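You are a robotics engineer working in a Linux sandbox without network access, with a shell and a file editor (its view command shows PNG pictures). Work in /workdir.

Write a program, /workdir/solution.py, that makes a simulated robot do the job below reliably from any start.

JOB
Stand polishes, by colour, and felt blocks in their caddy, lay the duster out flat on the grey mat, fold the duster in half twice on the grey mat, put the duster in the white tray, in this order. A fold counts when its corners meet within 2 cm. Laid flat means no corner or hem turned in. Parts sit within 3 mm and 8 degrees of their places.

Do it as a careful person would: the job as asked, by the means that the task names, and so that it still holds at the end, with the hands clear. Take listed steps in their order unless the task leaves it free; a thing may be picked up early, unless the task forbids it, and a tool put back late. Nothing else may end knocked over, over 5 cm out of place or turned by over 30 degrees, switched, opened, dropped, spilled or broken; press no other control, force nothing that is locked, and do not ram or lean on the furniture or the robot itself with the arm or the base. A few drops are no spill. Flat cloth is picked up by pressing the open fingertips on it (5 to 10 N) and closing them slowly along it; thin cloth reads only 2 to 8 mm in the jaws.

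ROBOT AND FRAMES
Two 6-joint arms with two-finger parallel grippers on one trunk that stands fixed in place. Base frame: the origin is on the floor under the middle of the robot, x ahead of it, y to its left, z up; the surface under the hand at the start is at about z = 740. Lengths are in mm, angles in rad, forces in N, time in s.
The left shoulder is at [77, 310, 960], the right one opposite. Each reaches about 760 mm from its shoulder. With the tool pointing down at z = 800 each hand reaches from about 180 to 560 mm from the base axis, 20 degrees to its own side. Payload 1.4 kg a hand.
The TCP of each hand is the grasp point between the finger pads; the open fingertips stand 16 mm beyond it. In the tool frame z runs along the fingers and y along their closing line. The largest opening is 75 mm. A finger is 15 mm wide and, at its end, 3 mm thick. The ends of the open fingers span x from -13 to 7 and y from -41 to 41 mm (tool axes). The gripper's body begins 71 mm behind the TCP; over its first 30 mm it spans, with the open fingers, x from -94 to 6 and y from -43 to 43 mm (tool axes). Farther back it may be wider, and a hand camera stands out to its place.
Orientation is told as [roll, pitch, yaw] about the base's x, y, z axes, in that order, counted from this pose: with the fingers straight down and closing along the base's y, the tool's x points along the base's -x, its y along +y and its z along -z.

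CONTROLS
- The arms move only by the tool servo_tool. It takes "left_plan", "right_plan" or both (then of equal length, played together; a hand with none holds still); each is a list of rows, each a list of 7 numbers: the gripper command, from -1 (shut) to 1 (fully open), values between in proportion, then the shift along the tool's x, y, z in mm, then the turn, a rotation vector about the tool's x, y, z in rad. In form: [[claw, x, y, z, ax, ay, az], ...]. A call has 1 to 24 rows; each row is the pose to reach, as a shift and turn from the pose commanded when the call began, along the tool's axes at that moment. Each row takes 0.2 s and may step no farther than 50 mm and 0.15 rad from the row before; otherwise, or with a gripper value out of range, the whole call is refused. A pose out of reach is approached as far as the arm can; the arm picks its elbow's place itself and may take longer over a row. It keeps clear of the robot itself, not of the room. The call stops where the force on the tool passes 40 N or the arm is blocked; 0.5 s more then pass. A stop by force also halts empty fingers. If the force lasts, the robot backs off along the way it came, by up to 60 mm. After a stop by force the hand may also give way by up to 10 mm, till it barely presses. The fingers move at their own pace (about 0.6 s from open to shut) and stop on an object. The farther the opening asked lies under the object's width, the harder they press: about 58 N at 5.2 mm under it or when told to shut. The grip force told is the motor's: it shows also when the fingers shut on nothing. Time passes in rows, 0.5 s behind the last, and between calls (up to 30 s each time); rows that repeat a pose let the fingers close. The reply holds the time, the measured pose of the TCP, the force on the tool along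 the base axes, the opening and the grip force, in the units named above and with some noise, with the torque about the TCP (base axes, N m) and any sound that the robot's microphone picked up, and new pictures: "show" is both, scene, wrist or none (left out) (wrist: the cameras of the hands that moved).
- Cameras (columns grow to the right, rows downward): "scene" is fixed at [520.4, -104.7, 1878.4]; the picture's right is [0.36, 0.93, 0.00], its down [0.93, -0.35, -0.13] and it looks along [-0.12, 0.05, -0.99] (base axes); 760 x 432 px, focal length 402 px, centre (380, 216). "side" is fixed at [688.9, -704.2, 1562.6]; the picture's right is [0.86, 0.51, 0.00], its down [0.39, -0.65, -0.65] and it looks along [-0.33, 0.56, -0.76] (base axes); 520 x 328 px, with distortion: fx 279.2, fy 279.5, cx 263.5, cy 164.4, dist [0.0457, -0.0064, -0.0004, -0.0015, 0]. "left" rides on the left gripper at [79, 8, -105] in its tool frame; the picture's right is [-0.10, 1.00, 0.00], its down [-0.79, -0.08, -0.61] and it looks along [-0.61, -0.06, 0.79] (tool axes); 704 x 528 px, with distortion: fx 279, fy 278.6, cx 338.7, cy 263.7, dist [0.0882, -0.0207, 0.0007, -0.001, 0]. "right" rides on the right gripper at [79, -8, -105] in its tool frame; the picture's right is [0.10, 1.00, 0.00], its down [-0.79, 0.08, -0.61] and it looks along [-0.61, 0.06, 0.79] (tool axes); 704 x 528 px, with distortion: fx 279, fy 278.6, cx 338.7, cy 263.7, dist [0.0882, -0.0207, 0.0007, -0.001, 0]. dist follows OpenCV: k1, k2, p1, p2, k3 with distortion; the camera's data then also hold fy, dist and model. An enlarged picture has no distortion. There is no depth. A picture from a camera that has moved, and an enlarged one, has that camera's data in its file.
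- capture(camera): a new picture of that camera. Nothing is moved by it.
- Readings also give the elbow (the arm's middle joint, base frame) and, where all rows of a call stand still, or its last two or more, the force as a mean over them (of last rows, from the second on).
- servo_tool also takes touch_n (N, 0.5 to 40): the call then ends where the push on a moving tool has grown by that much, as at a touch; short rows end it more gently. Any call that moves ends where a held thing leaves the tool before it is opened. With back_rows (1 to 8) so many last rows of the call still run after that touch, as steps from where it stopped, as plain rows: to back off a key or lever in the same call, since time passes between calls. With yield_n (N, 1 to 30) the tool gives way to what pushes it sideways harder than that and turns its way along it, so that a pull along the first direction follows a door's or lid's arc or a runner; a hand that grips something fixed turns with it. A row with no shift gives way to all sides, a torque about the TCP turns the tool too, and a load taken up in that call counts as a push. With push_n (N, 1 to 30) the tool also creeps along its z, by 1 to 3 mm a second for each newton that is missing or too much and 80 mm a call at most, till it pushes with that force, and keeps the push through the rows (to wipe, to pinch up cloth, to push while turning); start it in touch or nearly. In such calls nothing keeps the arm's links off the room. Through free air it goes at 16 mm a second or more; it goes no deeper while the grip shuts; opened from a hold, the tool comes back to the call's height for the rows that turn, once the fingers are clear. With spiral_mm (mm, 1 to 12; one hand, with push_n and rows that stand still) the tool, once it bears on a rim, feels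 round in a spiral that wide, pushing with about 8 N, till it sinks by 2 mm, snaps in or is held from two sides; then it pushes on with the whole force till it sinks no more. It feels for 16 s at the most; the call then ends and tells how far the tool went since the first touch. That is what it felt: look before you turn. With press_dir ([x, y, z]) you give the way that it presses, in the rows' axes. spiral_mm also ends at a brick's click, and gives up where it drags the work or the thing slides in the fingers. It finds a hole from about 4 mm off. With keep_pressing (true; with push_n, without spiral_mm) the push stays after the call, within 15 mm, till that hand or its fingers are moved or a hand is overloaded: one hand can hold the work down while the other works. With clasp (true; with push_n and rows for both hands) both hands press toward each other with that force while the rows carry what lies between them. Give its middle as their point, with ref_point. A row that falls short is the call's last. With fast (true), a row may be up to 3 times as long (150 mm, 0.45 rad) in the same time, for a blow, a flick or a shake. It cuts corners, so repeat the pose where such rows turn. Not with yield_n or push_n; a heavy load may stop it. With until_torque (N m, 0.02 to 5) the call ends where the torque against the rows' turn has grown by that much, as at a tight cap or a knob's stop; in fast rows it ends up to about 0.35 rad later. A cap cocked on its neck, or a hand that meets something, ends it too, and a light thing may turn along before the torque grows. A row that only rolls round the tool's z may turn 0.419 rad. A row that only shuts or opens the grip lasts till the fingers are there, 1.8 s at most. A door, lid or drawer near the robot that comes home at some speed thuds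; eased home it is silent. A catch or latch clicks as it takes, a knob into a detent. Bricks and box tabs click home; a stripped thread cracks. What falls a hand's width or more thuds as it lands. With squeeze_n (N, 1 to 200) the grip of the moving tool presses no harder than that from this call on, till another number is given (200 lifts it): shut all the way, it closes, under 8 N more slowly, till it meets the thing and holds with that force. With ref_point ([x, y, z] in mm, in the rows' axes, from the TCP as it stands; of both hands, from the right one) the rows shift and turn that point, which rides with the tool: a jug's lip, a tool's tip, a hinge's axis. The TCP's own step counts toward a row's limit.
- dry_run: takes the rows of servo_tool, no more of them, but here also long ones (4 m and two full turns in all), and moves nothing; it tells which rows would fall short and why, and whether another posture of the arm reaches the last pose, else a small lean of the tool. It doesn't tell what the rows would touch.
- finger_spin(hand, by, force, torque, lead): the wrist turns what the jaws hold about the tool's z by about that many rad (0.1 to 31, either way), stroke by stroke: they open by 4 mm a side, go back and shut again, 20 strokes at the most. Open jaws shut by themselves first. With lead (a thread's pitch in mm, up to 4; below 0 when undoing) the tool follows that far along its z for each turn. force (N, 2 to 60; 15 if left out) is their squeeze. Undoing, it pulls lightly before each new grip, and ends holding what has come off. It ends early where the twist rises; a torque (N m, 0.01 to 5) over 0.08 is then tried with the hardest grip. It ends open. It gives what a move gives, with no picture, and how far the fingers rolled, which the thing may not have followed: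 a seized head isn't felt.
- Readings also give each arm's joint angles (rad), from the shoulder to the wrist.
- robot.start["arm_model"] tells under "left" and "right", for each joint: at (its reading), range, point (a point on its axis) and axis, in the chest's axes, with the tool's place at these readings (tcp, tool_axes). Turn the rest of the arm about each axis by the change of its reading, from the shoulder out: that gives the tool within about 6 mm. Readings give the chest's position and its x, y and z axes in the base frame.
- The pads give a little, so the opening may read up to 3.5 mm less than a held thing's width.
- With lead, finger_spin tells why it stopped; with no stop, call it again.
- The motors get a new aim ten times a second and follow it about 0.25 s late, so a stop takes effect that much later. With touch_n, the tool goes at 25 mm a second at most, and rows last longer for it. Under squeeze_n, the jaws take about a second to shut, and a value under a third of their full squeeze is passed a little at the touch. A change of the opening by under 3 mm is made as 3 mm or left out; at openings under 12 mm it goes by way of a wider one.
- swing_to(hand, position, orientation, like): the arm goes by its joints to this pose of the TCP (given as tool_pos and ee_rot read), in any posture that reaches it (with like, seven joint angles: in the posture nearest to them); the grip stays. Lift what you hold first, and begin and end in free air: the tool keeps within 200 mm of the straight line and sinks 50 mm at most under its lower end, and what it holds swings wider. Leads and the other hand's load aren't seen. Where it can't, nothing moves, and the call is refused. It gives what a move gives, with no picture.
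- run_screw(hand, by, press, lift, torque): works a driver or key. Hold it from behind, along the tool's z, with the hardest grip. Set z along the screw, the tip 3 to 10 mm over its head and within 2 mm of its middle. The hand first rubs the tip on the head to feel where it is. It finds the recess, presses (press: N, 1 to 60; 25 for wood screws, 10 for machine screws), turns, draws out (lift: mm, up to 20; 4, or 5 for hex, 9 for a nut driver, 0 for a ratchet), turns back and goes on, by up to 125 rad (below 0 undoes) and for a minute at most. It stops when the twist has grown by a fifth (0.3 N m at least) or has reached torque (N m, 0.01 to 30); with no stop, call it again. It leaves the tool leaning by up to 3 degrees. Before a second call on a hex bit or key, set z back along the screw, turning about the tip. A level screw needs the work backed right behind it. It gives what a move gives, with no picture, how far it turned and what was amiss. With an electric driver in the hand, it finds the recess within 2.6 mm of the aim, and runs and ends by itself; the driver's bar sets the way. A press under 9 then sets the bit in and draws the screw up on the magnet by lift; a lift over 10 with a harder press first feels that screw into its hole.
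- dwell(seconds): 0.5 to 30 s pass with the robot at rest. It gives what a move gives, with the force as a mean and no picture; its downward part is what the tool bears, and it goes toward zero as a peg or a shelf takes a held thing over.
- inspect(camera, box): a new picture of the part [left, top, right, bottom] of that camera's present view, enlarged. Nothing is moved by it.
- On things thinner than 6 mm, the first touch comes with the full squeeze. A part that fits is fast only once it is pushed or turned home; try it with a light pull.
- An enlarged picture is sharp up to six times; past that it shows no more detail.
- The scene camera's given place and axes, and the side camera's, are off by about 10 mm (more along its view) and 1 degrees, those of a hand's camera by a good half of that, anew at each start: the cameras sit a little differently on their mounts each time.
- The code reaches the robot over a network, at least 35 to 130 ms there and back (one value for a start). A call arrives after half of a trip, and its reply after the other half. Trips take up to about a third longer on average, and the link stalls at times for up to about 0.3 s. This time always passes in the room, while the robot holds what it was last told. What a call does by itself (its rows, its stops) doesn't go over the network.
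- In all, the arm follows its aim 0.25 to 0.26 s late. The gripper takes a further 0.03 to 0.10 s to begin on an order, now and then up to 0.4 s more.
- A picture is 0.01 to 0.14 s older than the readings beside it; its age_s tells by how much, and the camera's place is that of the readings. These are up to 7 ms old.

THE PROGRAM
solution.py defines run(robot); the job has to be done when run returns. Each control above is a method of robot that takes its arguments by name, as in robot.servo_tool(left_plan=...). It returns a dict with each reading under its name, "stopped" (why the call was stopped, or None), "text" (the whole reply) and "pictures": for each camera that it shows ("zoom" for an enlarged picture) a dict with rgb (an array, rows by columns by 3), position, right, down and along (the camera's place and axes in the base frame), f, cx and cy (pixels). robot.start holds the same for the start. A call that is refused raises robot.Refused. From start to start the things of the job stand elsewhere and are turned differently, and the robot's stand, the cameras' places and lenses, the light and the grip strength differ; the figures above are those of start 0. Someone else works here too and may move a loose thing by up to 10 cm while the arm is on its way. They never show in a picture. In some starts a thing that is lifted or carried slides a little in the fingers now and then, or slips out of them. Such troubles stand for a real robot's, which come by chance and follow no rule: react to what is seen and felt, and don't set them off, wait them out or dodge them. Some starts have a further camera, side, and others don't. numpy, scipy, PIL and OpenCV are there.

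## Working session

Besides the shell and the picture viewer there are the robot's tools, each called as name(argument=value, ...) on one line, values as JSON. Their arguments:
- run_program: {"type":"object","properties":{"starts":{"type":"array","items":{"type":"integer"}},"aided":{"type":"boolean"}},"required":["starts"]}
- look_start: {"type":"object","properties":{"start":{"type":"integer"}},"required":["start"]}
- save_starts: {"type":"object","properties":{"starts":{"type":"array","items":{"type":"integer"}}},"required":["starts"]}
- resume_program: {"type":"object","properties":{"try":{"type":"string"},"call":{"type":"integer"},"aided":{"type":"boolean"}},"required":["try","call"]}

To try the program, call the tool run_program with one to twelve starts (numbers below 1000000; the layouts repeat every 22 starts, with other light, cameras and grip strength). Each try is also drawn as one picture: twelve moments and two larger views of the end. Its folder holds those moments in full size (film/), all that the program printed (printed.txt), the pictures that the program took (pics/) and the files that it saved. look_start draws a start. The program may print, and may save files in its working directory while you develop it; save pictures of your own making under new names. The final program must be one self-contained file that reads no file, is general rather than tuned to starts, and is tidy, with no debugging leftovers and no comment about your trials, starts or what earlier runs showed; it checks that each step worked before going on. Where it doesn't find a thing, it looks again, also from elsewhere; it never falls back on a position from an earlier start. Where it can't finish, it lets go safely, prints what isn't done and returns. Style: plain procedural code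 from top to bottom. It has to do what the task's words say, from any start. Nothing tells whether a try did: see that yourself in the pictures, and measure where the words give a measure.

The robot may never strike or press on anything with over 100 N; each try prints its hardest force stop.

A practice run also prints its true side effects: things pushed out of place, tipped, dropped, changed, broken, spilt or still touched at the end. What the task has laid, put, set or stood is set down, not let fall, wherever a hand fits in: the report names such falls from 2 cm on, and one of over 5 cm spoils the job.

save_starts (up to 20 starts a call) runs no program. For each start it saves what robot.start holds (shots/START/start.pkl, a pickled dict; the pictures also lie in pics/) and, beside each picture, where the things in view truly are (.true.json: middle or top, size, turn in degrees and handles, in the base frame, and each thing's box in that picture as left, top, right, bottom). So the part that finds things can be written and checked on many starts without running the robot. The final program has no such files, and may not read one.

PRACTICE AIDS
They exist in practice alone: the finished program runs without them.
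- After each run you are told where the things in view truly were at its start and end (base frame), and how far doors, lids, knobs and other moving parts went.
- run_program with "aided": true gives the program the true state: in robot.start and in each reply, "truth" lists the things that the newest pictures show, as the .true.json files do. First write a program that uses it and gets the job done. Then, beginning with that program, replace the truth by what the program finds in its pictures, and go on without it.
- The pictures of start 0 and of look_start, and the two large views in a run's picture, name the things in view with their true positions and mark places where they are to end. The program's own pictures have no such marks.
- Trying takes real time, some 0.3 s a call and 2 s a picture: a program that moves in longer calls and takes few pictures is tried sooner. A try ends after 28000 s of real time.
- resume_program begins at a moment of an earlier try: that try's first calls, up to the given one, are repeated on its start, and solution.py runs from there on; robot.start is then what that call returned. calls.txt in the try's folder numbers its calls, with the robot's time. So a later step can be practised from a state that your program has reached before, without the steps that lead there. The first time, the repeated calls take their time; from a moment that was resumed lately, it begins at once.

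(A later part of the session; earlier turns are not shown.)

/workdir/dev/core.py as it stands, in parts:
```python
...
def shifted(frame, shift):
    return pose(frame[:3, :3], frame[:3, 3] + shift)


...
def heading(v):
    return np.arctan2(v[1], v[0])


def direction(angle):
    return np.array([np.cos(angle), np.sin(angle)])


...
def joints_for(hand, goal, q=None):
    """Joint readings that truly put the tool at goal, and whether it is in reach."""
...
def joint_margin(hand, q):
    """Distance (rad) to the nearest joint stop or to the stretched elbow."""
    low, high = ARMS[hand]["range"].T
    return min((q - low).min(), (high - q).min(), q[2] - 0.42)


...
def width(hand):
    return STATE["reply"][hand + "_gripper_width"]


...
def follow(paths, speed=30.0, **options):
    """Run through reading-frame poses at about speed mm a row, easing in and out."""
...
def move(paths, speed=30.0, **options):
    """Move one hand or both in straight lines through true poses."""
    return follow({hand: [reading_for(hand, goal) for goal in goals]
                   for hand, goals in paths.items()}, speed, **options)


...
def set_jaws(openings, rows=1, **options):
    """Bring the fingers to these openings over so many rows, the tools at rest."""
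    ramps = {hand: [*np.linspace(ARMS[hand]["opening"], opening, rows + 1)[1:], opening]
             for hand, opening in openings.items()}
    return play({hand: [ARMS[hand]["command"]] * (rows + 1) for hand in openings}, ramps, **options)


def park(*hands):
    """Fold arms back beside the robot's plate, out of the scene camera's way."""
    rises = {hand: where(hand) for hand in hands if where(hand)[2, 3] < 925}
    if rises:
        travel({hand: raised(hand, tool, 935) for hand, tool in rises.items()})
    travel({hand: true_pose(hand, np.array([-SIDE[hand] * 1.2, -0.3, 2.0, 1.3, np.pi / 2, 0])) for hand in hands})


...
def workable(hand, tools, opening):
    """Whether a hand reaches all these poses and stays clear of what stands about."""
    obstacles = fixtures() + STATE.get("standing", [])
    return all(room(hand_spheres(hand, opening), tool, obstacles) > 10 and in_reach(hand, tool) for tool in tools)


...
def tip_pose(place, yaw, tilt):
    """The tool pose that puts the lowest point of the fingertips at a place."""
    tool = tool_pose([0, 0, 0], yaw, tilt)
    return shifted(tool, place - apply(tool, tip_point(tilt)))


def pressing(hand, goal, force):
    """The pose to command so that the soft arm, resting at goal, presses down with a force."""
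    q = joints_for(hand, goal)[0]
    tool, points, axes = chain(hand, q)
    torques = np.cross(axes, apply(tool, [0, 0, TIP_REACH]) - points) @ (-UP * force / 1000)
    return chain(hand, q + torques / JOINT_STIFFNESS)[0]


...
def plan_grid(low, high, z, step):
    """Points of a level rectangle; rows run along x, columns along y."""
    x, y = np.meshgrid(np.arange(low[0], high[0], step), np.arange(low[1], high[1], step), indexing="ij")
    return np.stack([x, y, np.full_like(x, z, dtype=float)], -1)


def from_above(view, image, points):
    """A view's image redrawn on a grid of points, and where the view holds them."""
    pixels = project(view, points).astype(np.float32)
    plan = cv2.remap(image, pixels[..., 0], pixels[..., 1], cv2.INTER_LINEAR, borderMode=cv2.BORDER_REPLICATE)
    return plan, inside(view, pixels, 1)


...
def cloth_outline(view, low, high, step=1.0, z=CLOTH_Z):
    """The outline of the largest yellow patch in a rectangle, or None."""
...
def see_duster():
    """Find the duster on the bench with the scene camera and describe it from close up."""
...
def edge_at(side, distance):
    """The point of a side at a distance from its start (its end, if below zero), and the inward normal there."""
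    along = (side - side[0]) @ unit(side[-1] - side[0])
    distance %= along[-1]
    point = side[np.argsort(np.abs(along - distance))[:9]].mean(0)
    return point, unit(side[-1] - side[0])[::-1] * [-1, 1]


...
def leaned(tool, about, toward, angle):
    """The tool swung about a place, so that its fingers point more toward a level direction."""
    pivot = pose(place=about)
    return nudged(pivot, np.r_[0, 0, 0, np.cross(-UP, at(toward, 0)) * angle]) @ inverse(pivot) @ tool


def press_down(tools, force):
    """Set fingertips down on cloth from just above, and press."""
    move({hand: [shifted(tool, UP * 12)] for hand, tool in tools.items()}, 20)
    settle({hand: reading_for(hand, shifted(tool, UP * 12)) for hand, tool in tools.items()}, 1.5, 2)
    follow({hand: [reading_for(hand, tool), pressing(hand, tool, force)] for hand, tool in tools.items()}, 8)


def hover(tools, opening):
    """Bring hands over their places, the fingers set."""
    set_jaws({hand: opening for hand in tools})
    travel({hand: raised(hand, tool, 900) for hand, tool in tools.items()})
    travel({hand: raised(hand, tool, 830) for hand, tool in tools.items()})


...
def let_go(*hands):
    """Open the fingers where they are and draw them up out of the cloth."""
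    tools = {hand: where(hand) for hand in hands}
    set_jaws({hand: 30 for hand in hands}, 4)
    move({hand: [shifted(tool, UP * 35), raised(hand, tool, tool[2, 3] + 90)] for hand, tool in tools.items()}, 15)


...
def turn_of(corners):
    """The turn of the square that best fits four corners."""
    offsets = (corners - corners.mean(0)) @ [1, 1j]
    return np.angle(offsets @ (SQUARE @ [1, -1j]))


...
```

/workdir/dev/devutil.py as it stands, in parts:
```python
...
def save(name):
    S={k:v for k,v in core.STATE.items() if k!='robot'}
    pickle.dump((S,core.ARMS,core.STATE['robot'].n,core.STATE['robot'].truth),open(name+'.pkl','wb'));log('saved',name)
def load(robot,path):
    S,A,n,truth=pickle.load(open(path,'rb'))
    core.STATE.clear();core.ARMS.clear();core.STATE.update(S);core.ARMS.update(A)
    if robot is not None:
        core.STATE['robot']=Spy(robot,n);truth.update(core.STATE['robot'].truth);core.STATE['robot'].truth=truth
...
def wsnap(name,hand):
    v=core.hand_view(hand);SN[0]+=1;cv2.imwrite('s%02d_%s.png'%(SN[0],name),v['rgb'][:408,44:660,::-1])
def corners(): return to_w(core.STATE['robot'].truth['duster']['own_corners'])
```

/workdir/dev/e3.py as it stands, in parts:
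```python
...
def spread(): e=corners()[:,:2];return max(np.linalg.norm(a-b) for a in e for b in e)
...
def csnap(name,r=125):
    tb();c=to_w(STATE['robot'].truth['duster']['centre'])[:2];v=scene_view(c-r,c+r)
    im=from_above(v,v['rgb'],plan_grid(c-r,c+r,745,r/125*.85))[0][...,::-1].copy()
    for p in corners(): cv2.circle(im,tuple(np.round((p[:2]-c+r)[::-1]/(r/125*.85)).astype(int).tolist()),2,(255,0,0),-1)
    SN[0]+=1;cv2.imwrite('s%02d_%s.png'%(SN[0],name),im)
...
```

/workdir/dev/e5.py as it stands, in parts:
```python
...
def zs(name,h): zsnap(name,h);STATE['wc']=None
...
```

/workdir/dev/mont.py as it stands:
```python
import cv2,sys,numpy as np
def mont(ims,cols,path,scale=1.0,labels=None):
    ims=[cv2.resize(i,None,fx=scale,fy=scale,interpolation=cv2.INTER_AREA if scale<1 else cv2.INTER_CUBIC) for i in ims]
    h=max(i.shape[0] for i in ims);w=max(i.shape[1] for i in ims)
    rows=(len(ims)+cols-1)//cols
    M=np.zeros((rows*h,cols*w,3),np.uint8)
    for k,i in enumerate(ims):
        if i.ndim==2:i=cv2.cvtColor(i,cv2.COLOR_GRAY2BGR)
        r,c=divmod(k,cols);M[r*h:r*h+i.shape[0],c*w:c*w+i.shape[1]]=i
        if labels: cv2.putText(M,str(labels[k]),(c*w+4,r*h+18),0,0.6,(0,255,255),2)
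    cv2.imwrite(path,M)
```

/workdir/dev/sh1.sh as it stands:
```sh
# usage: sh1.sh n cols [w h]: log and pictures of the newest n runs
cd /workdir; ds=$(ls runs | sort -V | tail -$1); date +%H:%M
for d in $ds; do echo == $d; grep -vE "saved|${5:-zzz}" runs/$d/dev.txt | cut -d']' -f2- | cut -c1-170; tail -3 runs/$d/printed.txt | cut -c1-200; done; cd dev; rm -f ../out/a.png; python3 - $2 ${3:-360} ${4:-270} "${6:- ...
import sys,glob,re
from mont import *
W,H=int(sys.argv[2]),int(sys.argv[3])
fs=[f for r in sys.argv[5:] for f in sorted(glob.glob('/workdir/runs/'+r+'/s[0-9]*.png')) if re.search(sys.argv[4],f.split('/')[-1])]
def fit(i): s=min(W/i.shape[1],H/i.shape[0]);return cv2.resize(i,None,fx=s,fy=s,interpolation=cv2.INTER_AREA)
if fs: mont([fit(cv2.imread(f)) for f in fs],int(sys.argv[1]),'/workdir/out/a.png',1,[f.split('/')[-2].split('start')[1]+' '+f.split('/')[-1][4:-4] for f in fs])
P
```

View /workdir/out/a.png

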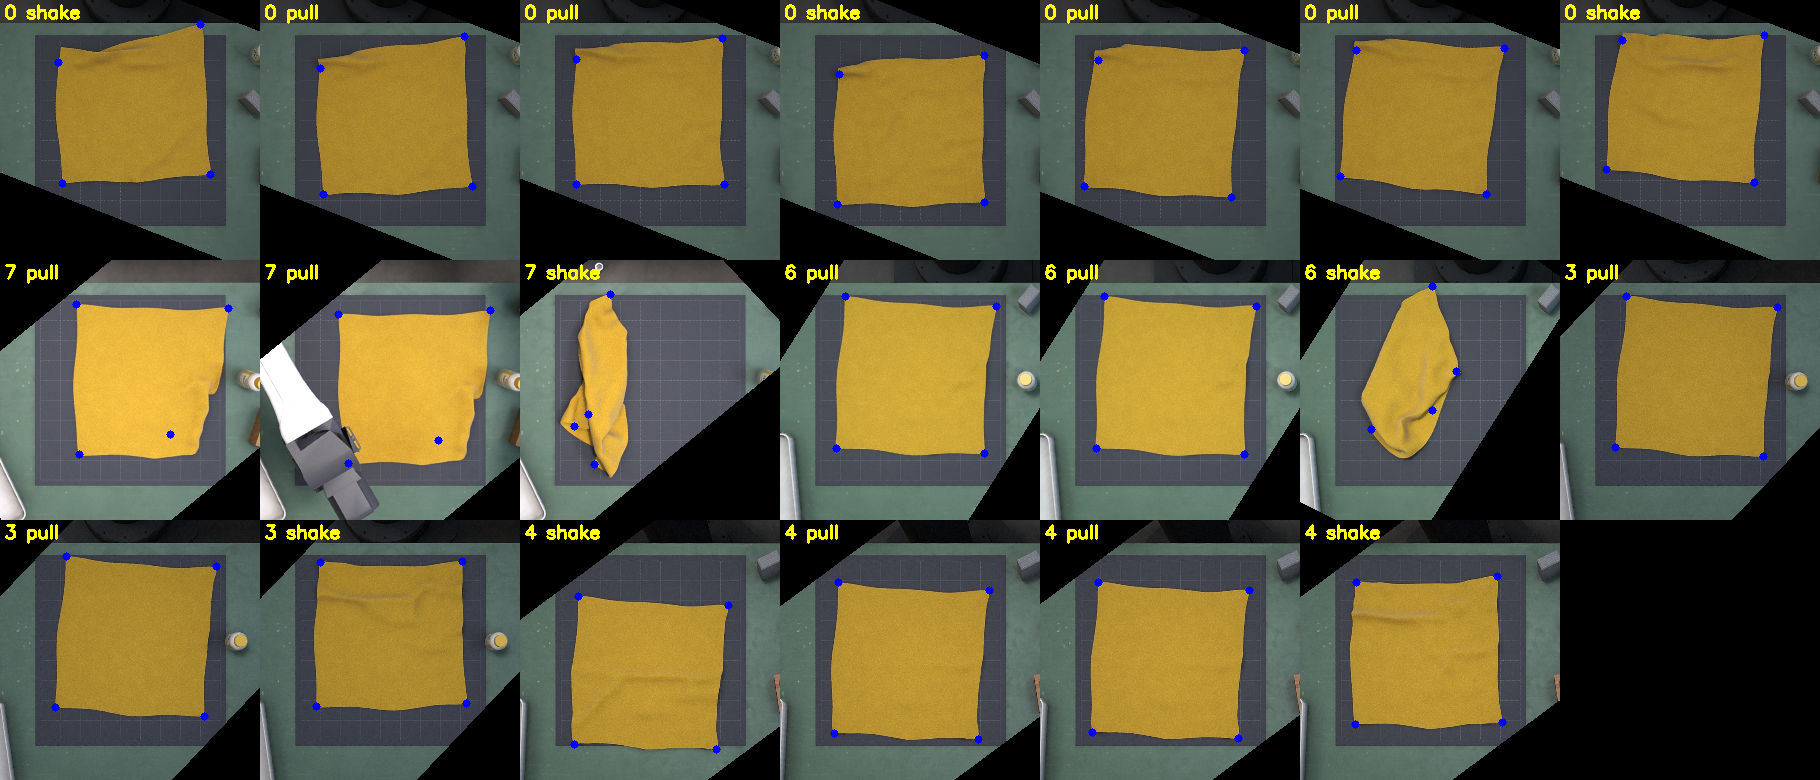

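```bash
cd /workdir/dev; grep saved ../runs/068_start{4,8,10,20}/dev.txt | grep -E "fold2_|turned" | cut -c9-; python3 - <<'P'
import glob,cv2,pickle
from mont import *
from e6 import *
ims=[]
for s in (10,20,4,8):
    R=pickle.load(open('/workdir/runs/068_start%d/rec.pkl'%s,'rb'))[0];a=R['after'];v=a['view'];c=a['c'].mean(0)
    im=from_above(v,v['rgb'],plan_grid(c-110,c+110,746,.55))[0][...,::-1].copy()
    for i,k in enumerate(R['ix']): cv2.circle(im,tuple(np.round((a['corners'][k,:2]-c+110)[::-1]/.55).astype(int).tolist()),3,[(255,0,0),(0,0,255),(255,255,0),(255,0,255)][i],-1)
    ims.append(im);print(I(a['corners'][R['ix'],2]-742),I(R['hang'][R['ix']]-R['hang'].mean(0)),I(R['t0']),I(R['t1']),v['rgb'].shape)
mont(ims,4,'/workdir/out/a.png',1,['10','20','4','8'])
print([ (np.round(r,2).tolist()) for r in pickle.load(open('/workdir/runs/068_start10/cal.pkl','rb'))[1]['right']['range']])
P
```

```text
068_start4/dev.txt:[209 410] saved turned0
068_start4/dev.txt:[239 464] saved fold2_0
068_start8/dev.txt:[131 238] saved turned0
068_start8/dev.txt:[158 297] saved fold2_0
068_start10/dev.txt:[141 258] saved turned0
068_start10/dev.txt:[170 305] saved fold2_0
068_start20/dev.txt:[181 350] saved turned0
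068_start20/dev.txt:[209 396] saved fold2_0
[2, 1, 1, 2] [[-7, 4, -6], [-12, 2, -5], [5, 1, -2], [14, -6, 12]] [[-1, -1], [-3, 1]] [[0, 1], [-1, 3]] (432, 760, 3)
[2, 1, 2, 5] [[-10, 6, -4], [-18, -2, -2], [16, 2, -5], [12, -6, 10]] [[-1, 0], [-1, 3]] [[-1, 0], [0, 2]] (432, 760, 3)
[2, 1, 6, 7] [[-5, 8, -4], [-14, 6, -3], [8, -6, -1], [11, -8, 8]] [[-2, -1], [-3, 1]] [[4, 0], [-3, 2]] (432, 760, 3)
[3, 1, 4, 5] [[-8, -4, -4], [-14, -10, -2], [12, 10, -6], [10, 6, 12]] [[0, -1], [1, 1]] [[1, 1], [-2, -1]] (432, 760, 3)
[[-2.58, 3.02], [-1.54, 2.06], [0.03, 3.05], [-1.54, 1.54], [0.03, 3.11], [-2.06, 2.06]]
```

View /workdir/out/a.png

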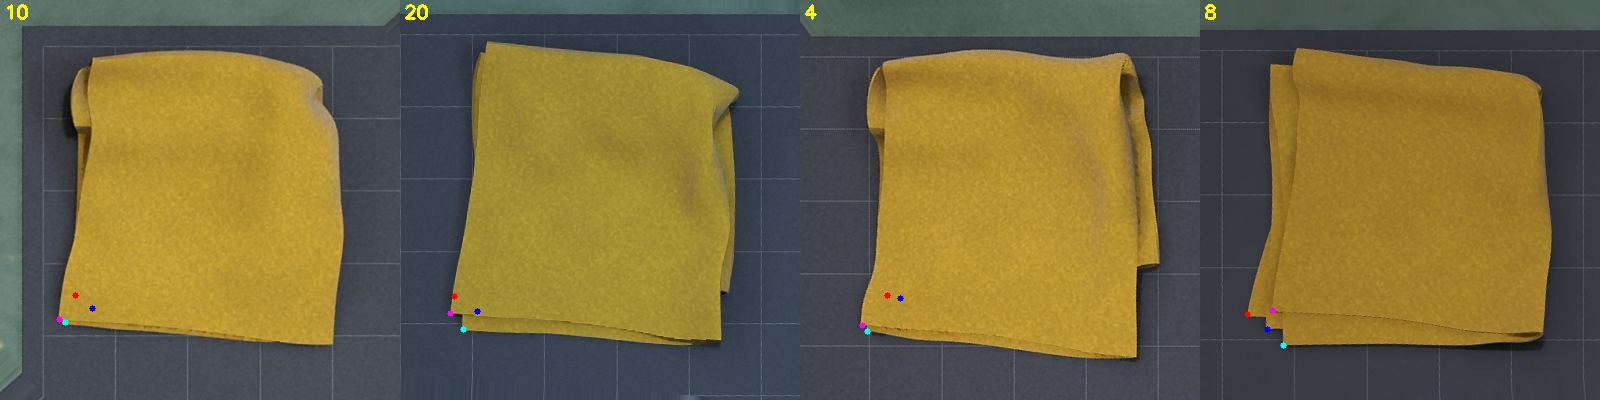

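```bash
cd /workdir/dev; cat >> e6.py <<'P'
def rel(ax=None):
    tb();e=corners();d=see_duster() if ax is None else None
    return I((e-e.mean(0))[:,:2]),round(spread(),1)
def clamp(op=26,ins=5,roll=.2,force=7,tilt=.65,z=746,h='right',look=True):
    d=see_duster();side=d['sides'][3];p,inw=edge_at(side,np.linalg.norm(side[-1]-side[0])/2);st=at(p+inw*ins,z);yaw=heading(inw)+np.pi/2
    G=leaned(tip_pose(st,yaw,tilt),st,inw,roll);assert workable(h,[G],op)
    c0=tb();hover({h:G},op);press_down({h:G},force)
    if look: zs('press',h)
    set_jaws({h:0},int(op/4));c1=tb();w=width(h);move({h:[shifted(G,UP*12)]},8)
    log('CL',op,ins,roll,'W',w,width(h),'moved',I((c1-c0)@inw))
    if look: zs('up',h)
    return st,inw,yaw
def hangback(st,inw,yaw,tilt=.65,lean=.3,h='right'):
    T=lambda x,z,l:leaned(tip_pose(at(st[:2]+inw*x,742+z),yaw,tilt),at(st[:2]+inw*x,742+z),inw,l)
    move({h:[T(10,45,.1),T(50,100,0),T(120,150,0),T(180,175,0)]},12);tb();z=corners();log('hang',I(z-z.mean(0)),I(z[:,2].min()-742),width(h));wsnap('hang',h)
    move({h:[T(175,140,.1),T(137,118,.2),T(91,87,lean),T(49,52,lean),T(19,22,lean),T(0,11,lean)]},12);let_go(h);park(h);log('down',*rel());csnap('down')
P
cat > ../solution.py <<'P'
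import sys,os; sys.path.insert(0,'/workdir/dev')
from e6 import *
@guarded
def run(robot):
    load(robot,'/workdir/runs/068_start10/fold2_0.pkl');LIMIT[0]=800;log('0',*rel())
    for op,ins,roll in ((26,5,.2),(36,6,.5)):
        a=clamp(op,ins,roll)
        if width('right')>1: hangback(*a)
        else: let_go('right');park('right');log('miss',*rel());csnap('miss')
P
```

```text
(no output)
```

resume_program(try="068_start10", call=170, aided=true)

```text
start 10: the program ran to its end; ended at 306 s after 5 calls; force stops 0; side effects: none; picture: runs/069_start10/film.png
truly, at the start (base frame, mm): polish caddy middle [523.0, 510.0, 757.0], turned 108.0 degrees; coarse polish middle [406.0, 521.0, 786.0], turned -124.0 degrees; medium polish middle [302.0, 413.0, 786.0], turned 31.0 degrees; fine polish middle [270.0, 577.0, 786.0], turned -176.0 degrees; felt block middle [363.0, 642.0, 772.0], turned 42.0 degrees; felt block middle [380.0, 422.0, 772.0], turned -103.0 degrees; duster middle [345.0, -246.0, 741.0], its own corners [[189.0, -90.0, 735.0], [191.0, -389.0, 735.0], [493.0, -395.0, 741.0], [492.0, -95.0, 742.0]], 100% lying open; grey mat top [425.0, 170.0, 742.0], turned -90.0 degrees; white tray top [604.0, -192.0, 744.0], turned -94.0 degrees; tray middle [604.0, -192.0, 752.0], turned -94.0 degrees
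truly, at the end (base frame, mm): polish caddy middle [523.0, 510.0, 757.0], turned 108.0 degrees; coarse polish middle [406.0, 521.0, 786.0], turned -124.0 degrees; medium polish middle [302.0, 413.0, 786.0], turned 31.0 degrees; fine polish middle [270.0, 577.0, 786.0], turned -176.0 degrees; felt block middle [363.0, 642.0, 772.0], turned 42.0 degrees; felt block middle [380.0, 422.0, 772.0], turned -103.0 degrees; duster middle [326.0, 77.0, 751.0], its own corners [[384.0, 8.0, 743.0], [397.0, -1.0, 744.0], [399.0, 2.0, 743.0], [391.0, 17.0, 744.0]], 26% lying open; grey mat top [425.0, 170.0, 742.0], turned -90.0 degrees; white tray top [604.0, -192.0, 744.0], turned -94.0 degrees
```

```bash
cd /workdir/dev; sh sh1.sh 1 4 400 300
```

```text
08:09
== 069_start10
 0 [[-9, 2], [4, -8], [6, -4], [-2, 10]] 19.0
 EXC  f(robot)
         ~^^^^^^^
  File "solution.py", line 7, in run
    a=clamp(op,ins,roll)
  File "/workdir/dev/e6.py", line 53, in clamp
,op)
                                                       ~~~~~~~~^^^^^^^^^^
AssertionError
```

View /workdir/out/a.png

```text
The path /workdir/out/a.png does not exist. Please provide a valid path.
```

```bash
cd /workdir/dev; cat >> e6.py <<'P'
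def slide(goal,turn,h='right',op=66,force=5):
    d=see_duster();c=d['middle'];c0=tb();best=None
    for y0 in np.arange(-1.6,1.6,.2):
        try: path=[next(T for T in (tip_pose(at(c+(goal-c)*s,747),y0+turn*s,t) for t in (.3,.4,.2,.5,.1,.6,0,-.1,-.2)) if workable(h,[T],op)) for s in np.linspace(0,1,9)]
        except StopIteration: continue
        sc=min(joint_margin(h,joints_for(h,T)[0]) for T in path)
        if best is None or sc>best[0]: best=(sc,y0,path)
    path=best[2];hover({h:path[0]},op);press_down({h:path[0]},force);follow({h:[pressing(h,T,force) for T in path[1:]]},8)
    move({h:[path[-1],shifted(path[-1],UP*35)]},8);park(h);d=see_duster();log('SL',np.round(best[:2],2).tolist(),I(d['middle']-goal),round(np.degrees(turn_of(d['corners']))),*rel(1));csnap('slid')
def clamp2(op=26,ins=5,roll=.2,force=7,tilt=.65,z=746,h='right',look=True):
    d=see_duster();side=d['sides'][0];p,inw=edge_at(side,np.linalg.norm(side[-1]-side[0])/2);st=at(p+inw*ins,z);yaw=heading(inw)-np.pi/2
    G=leaned(tip_pose(st,yaw,tilt),st,inw,roll);assert workable(h,[G],op)
    c0=tb();hover({h:G},op);press_down({h:G},force)
    if look: zs('press',h)
    set_jaws({h:0},int(op/4));c1=tb();w=width(h);move({h:[shifted(G,UP*12)]},8)
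    log('CL',op,ins,roll,'W',w,width(h),'moved',I((c1-c0)@inw))
    if look: zs('up',h)
    return st,inw,yaw
P
cat > ../solution.py <<'P'
import sys,os; sys.path.insert(0,'/workdir/dev')
from e6 import *
@guarded
def run(robot):
    load(robot,'/workdir/runs/068_start10/fold2_0.pkl');LIMIT[0]=800;log('0',*rel())
    slide(np.array([470,60.]),np.pi/2);save('slid')
    for op,ins,roll in ((26,5,.2),(36,6,.5)):
        a=clamp2(op,ins,roll)
        if width('right')>1: hangback(*a)
        else: let_go('right');park('right');log('miss',*rel());csnap('miss')
P
```

```text
(no output)
```

resume_program(try="068_start10", call=170, aided=true)

```text
start 10: the program ran to its end; ended at 422 s after 87 calls; force stops 0; side effects: none; picture: runs/070_start10/film.png
truly, at the start (base frame, mm): polish caddy middle [523.0, 510.0, 757.0], turned 108.0 degrees; coarse polish middle [406.0, 521.0, 786.0], turned -124.0 degrees; medium polish middle [302.0, 413.0, 786.0], turned 31.0 degrees; fine polish middle [270.0, 577.0, 786.0], turned -176.0 degrees; felt block middle [363.0, 642.0, 772.0], turned 42.0 degrees; felt block middle [380.0, 422.0, 772.0], turned -103.0 degrees; duster middle [345.0, -246.0, 741.0], its own corners [[189.0, -90.0, 735.0], [191.0, -389.0, 735.0], [493.0, -395.0, 741.0], [492.0, -95.0, 742.0]], 100% lying open; grey mat top [425.0, 170.0, 742.0], turned -90.0 degrees; white tray top [604.0, -192.0, 744.0], turned -94.0 degrees; tray middle [604.0, -192.0, 752.0], turned -94.0 degrees
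truly, at the end (base frame, mm): polish caddy middle [523.0, 510.0, 757.0], turned 108.0 degrees; coarse polish middle [406.0, 521.0, 786.0], turned -124.0 degrees; medium polish middle [302.0, 413.0, 786.0], turned 31.0 degrees; fine polish middle [270.0, 577.0, 786.0], turned -176.0 degrees; felt block middle [363.0, 642.0, 772.0], turned 42.0 degrees; felt block middle [380.0, 422.0, 772.0], turned -103.0 degrees; duster middle [457.0, 32.0, 751.0], its own corners [[540.0, 64.0, 743.0], [552.0, 67.0, 745.0], [552.0, 72.0, 743.0], [532.0, 67.0, 744.0]], 25% lying open; grey mat top [425.0, 170.0, 742.0], turned -90.0 degrees; white tray top [604.0, -192.0, 744.0], turned -94.0 degrees
```

```bash
cd /workdir/dev; sh sh1.sh 1 5 360 270
```

```text
08:14
== 070_start10
 0 [[-9, 2], [4, -8], [6, -4], [-2, 10]] 19.0
 SL [0.26, -0.6] [-14, -10] -25 [[-5, -7], [8, 2], [7, 4], [-11, 2]] 19.0
 CL 26 5 0.2 W 2.8 2.8 moved [-12, -13, -12, -12]
 call 211 servo_tool stopped: None ["right hand out of reach, approached as far as the arm can: row 13 (row 13: the arm can't take that pose from this posture; short by 7
 hang [[-4, -5, -1], [8, 3, 3], [7, 4, -1], [-12, -1, -1]] 1 2.5
 call 214 servo_tool stopped: None ["right hand out of reach, approached as far as the arm can: row 1 (row 1: the arm can't take that pose from this posture; short by 4.0
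 down [[-4, -4], [9, 2], [8, 4], [-12, -2]] 21.2
 CL 36 6 0.5 W 2.0 2.0 moved [-1, -4, -1, -1]
 call 242 servo_tool stopped: None ["right hand out of reach, approached as far as the arm can: row 16 (row 16: the arm can't take that pose from this posture; short by 6
 call 243 servo_tool stopped: None ["right hand out of reach, approached as far as the arm can: row 1 (row 1: the arm can't take that pose from this posture; short by 5.0
 hang [[-4, -3, -1], [8, -2, 2], [8, 5, -1], [-12, 1, 0]] 1 2.0
 call 246 servo_tool stopped: None ["right hand out of reach, approached as far as the arm can: row 2 (row 2: the arm can't take that pose from this posture; short by 11.
 down [[-4, -4], [8, 0], [8, 4], [-12, 0]] 20.6
```

View /workdir/out/a.png

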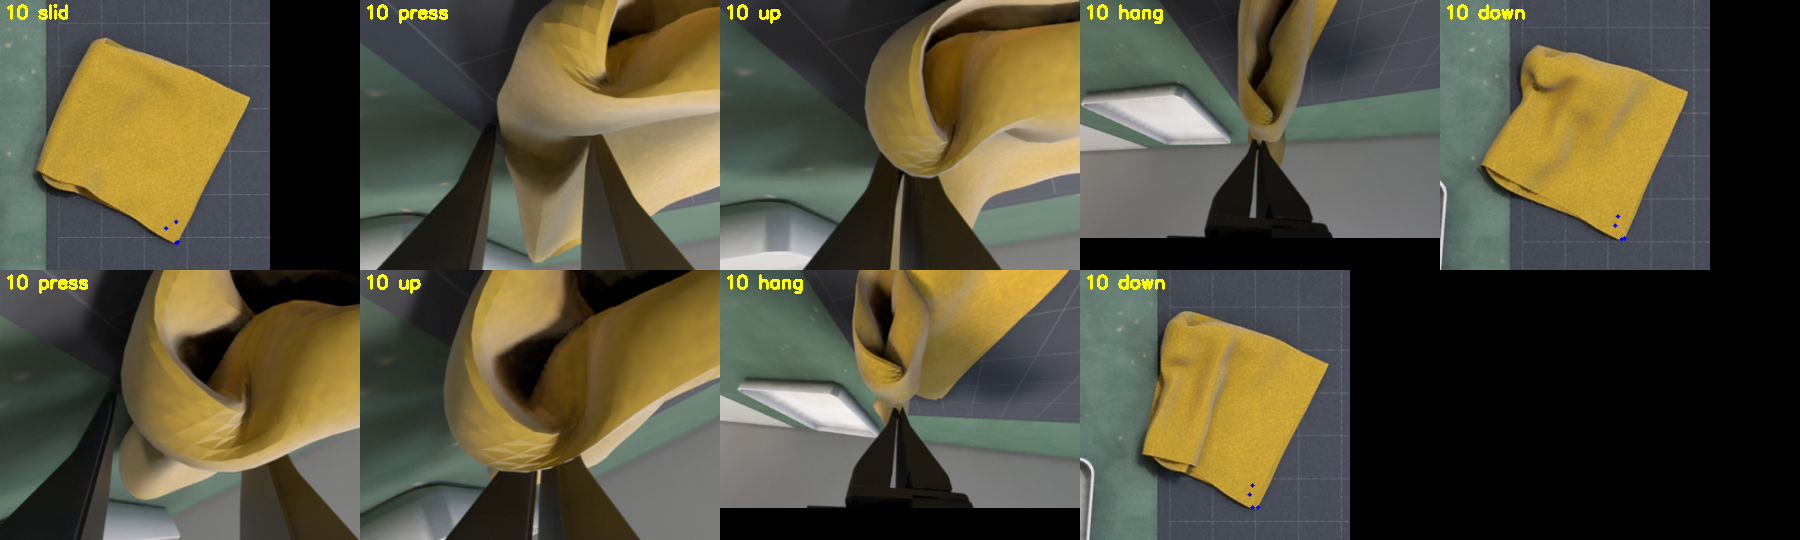

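```bash
cd /workdir/dev; cat > t_.py <<'P'
from e6 import *
load(None,'/workdir/runs/068_start10/fold2_0.pkl');h='right'
for y in (-40,-10,30,75):
  print(y,[(x,''.join('Y' if workable(h,[leaned(tip_pose(at((x,y),z),np.pi/2,t),at((x,y),z),(1,0),r)],26) else '.' for t in (.65,.5) for r in (.2,.1) for z in (746,840,925))) for x in (255,275,305,335,365)])
for c,yaw in (((687,-272),8),((671,-224),26),((663,-394),13),((604,-192),-4),((621,-333),-3)):
  a=np.radians(yaw);u=direction(a+np.pi/2)
  print(c,[''.join('Y' if workable(h,[leaned(tip_pose(p,a,t),p,-u,l)],0) else '.' for p,l in [(at(c+u*(D-100),742+z),l) for D,z,l in ((-25,180,0),(20,140,.1),(70,85,.2),(120,45,.2),(172,12,.2))]) for t in (.5,.65,.75,.85,1)])
P
OMP_NUM_THREADS=1 python3 t_.py
```

```text
-40 [(255, '.YYYYY.YYYYY'), (275, 'YYYYYYYYYYYY'), (305, 'YYYYYYYYYYYY'), (335, 'YYYYYYYYYYYY'), (365, 'YYYYYYYYYYYY')]
-10 [(255, '.YYYYY.YYYYY'), (275, 'YYYYYYYYYYYY'), (305, 'YYYYYYYYYYYY'), (335, 'YYYYYYYYYYYY'), (365, 'YYYYYYYYYYYY')]
30 [(255, '.YYYYY.YYYYY'), (275, 'YYYYYYYYYYYY'), (305, 'YYYYYYYYYYYY'), (335, 'YYYYYYYYYYYY'), (365, 'YYYYYYYYYYYY')]
75 [(255, '.YYYYY.YYYYY'), (275, 'YYYYYYYYYYYY'), (305, 'YYYYYYYYYYYY'), (335, 'YYYYYYYYYYYY'), (365, 'YYYYYYYYYYYY')]
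(687, -272) ['.....', '..YYY', '.YYYY', 'YYYYY', 'YYYYY']
(671, -224) ['....Y', '..YYY', '..YYY', '.YYYY', 'YYYYY']
(663, -394) ['...YY', '..YYY', '.YYYY', '.YYYY', 'YYYYY']
(604, -192) ['YYYY.', 'YYYYY', 'YYYYY', 'YYYYY', 'YYYYY']
(621, -333) ['.YYYY', 'YYYYY', 'YYYYY', 'YYYYY', 'YYYYY']
```

```bash
cd /workdir/dev; ls ../runs/068_start7/pics | grep png | sed -n '14,26p' | tr '\n' ' '; grep -E "saved|L " ../runs/068_start7/dev.txt | head -4 | cut -c1-60; python3 - <<'P'
import glob,cv2,re
from mont import *
ims=[];lab=[]
for s in (7,4,6,10,0,20):
    L=[int(re.match(r'\[(\d+)',l).group(1)) for l in open('/workdir/runs/068_start%d/dev.txt'%s) if '] L ' in l]
    fs=sorted(glob.glob('/workdir/runs/068_start%d/pics/*zoom*.png'%s))
    n=[int(f.split('/')[-1][:3]) for f in fs]
    for k in L[:3 if s in (0,20) else 2]:
        j=min(range(len(n)),key=lambda i:abs(n[i]-k));im=cv2.imread(fs[j]);s_=260/max(im.shape[:2]);ims.append(cv2.resize(im,None,fx=s_,fy=s_,interpolation=cv2.INTER_AREA));lab.append(str(s))
mont(ims,7,'/workdir/out/a.png',1,lab)
P
```

```text
032_left.png 035_left.png 042_right.png 045_right.png 049_right.png 053_right.png 057_right.png 060_right.png 064_right.png 067_right.png 071_right.png 074_scene.png 075_zoom.png [60 95] saved cal
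[62 95] L None A 0.97 [292, 286, 303, 292] [4, 1, 1, 0] 1.0
[79 135] L drag A 0.88 [298, 230, 290, 303] [2, 1, 2, 1] 0.9
[92 160] L pull A 0.90 [298, 229, 299, 301] [0, 2, 1, 1] 0.9
```

View /workdir/out/a.png

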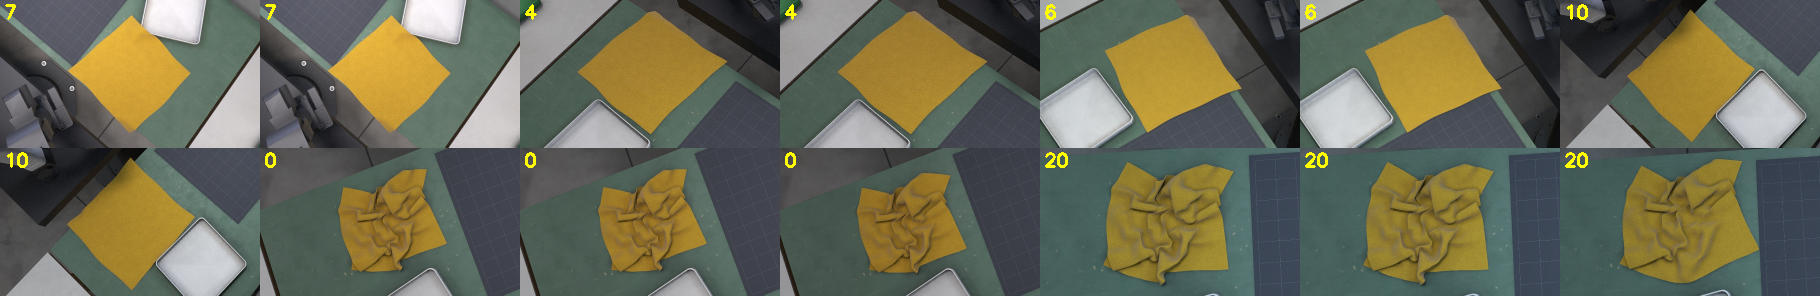

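```bash
cd /workdir/dev; python3 - <<'P'
import glob,cv2,re,json,pickle
from mont import *
from e6 import *
ims=[];lab=[]
for s,n in ((7,2),(4,2),(10,2),(0,3),(20,3)):
    load(None,'/workdir/runs/068_start%d/cal.pkl'%s);m=STATE['mat'][:2,3]
    fs=sorted(glob.glob('/workdir/runs/068_start%d/pics/*.png'%s));k=max(i for i,f in enumerate(fs[:40]) if 'right' in f)
    for f in [f for f in fs[k:] if 'zoom' in f][:n]:
        j=json.load(open(f[:-3]+'json'));v=dict(rgb=cv2.imread(f),pose=STATE['scene']['pose'],f=j['f'],cx=j['cx'],cy=j['cy'])
        o=cloth_outline(dict(v,rgb=v['rgb'][...,::-1]),m+[-270,-760],m+[380,400],3.);c=(o.min(0)+o.max(0))/2
        ims.append(from_above(v,v['rgb'],plan_grid(c-195,c+195,743,1.3))[0]);lab.append(str(s))
mont(ims,6,'/workdir/out/a.png',1,lab)
P
```

```text
(no output)
```

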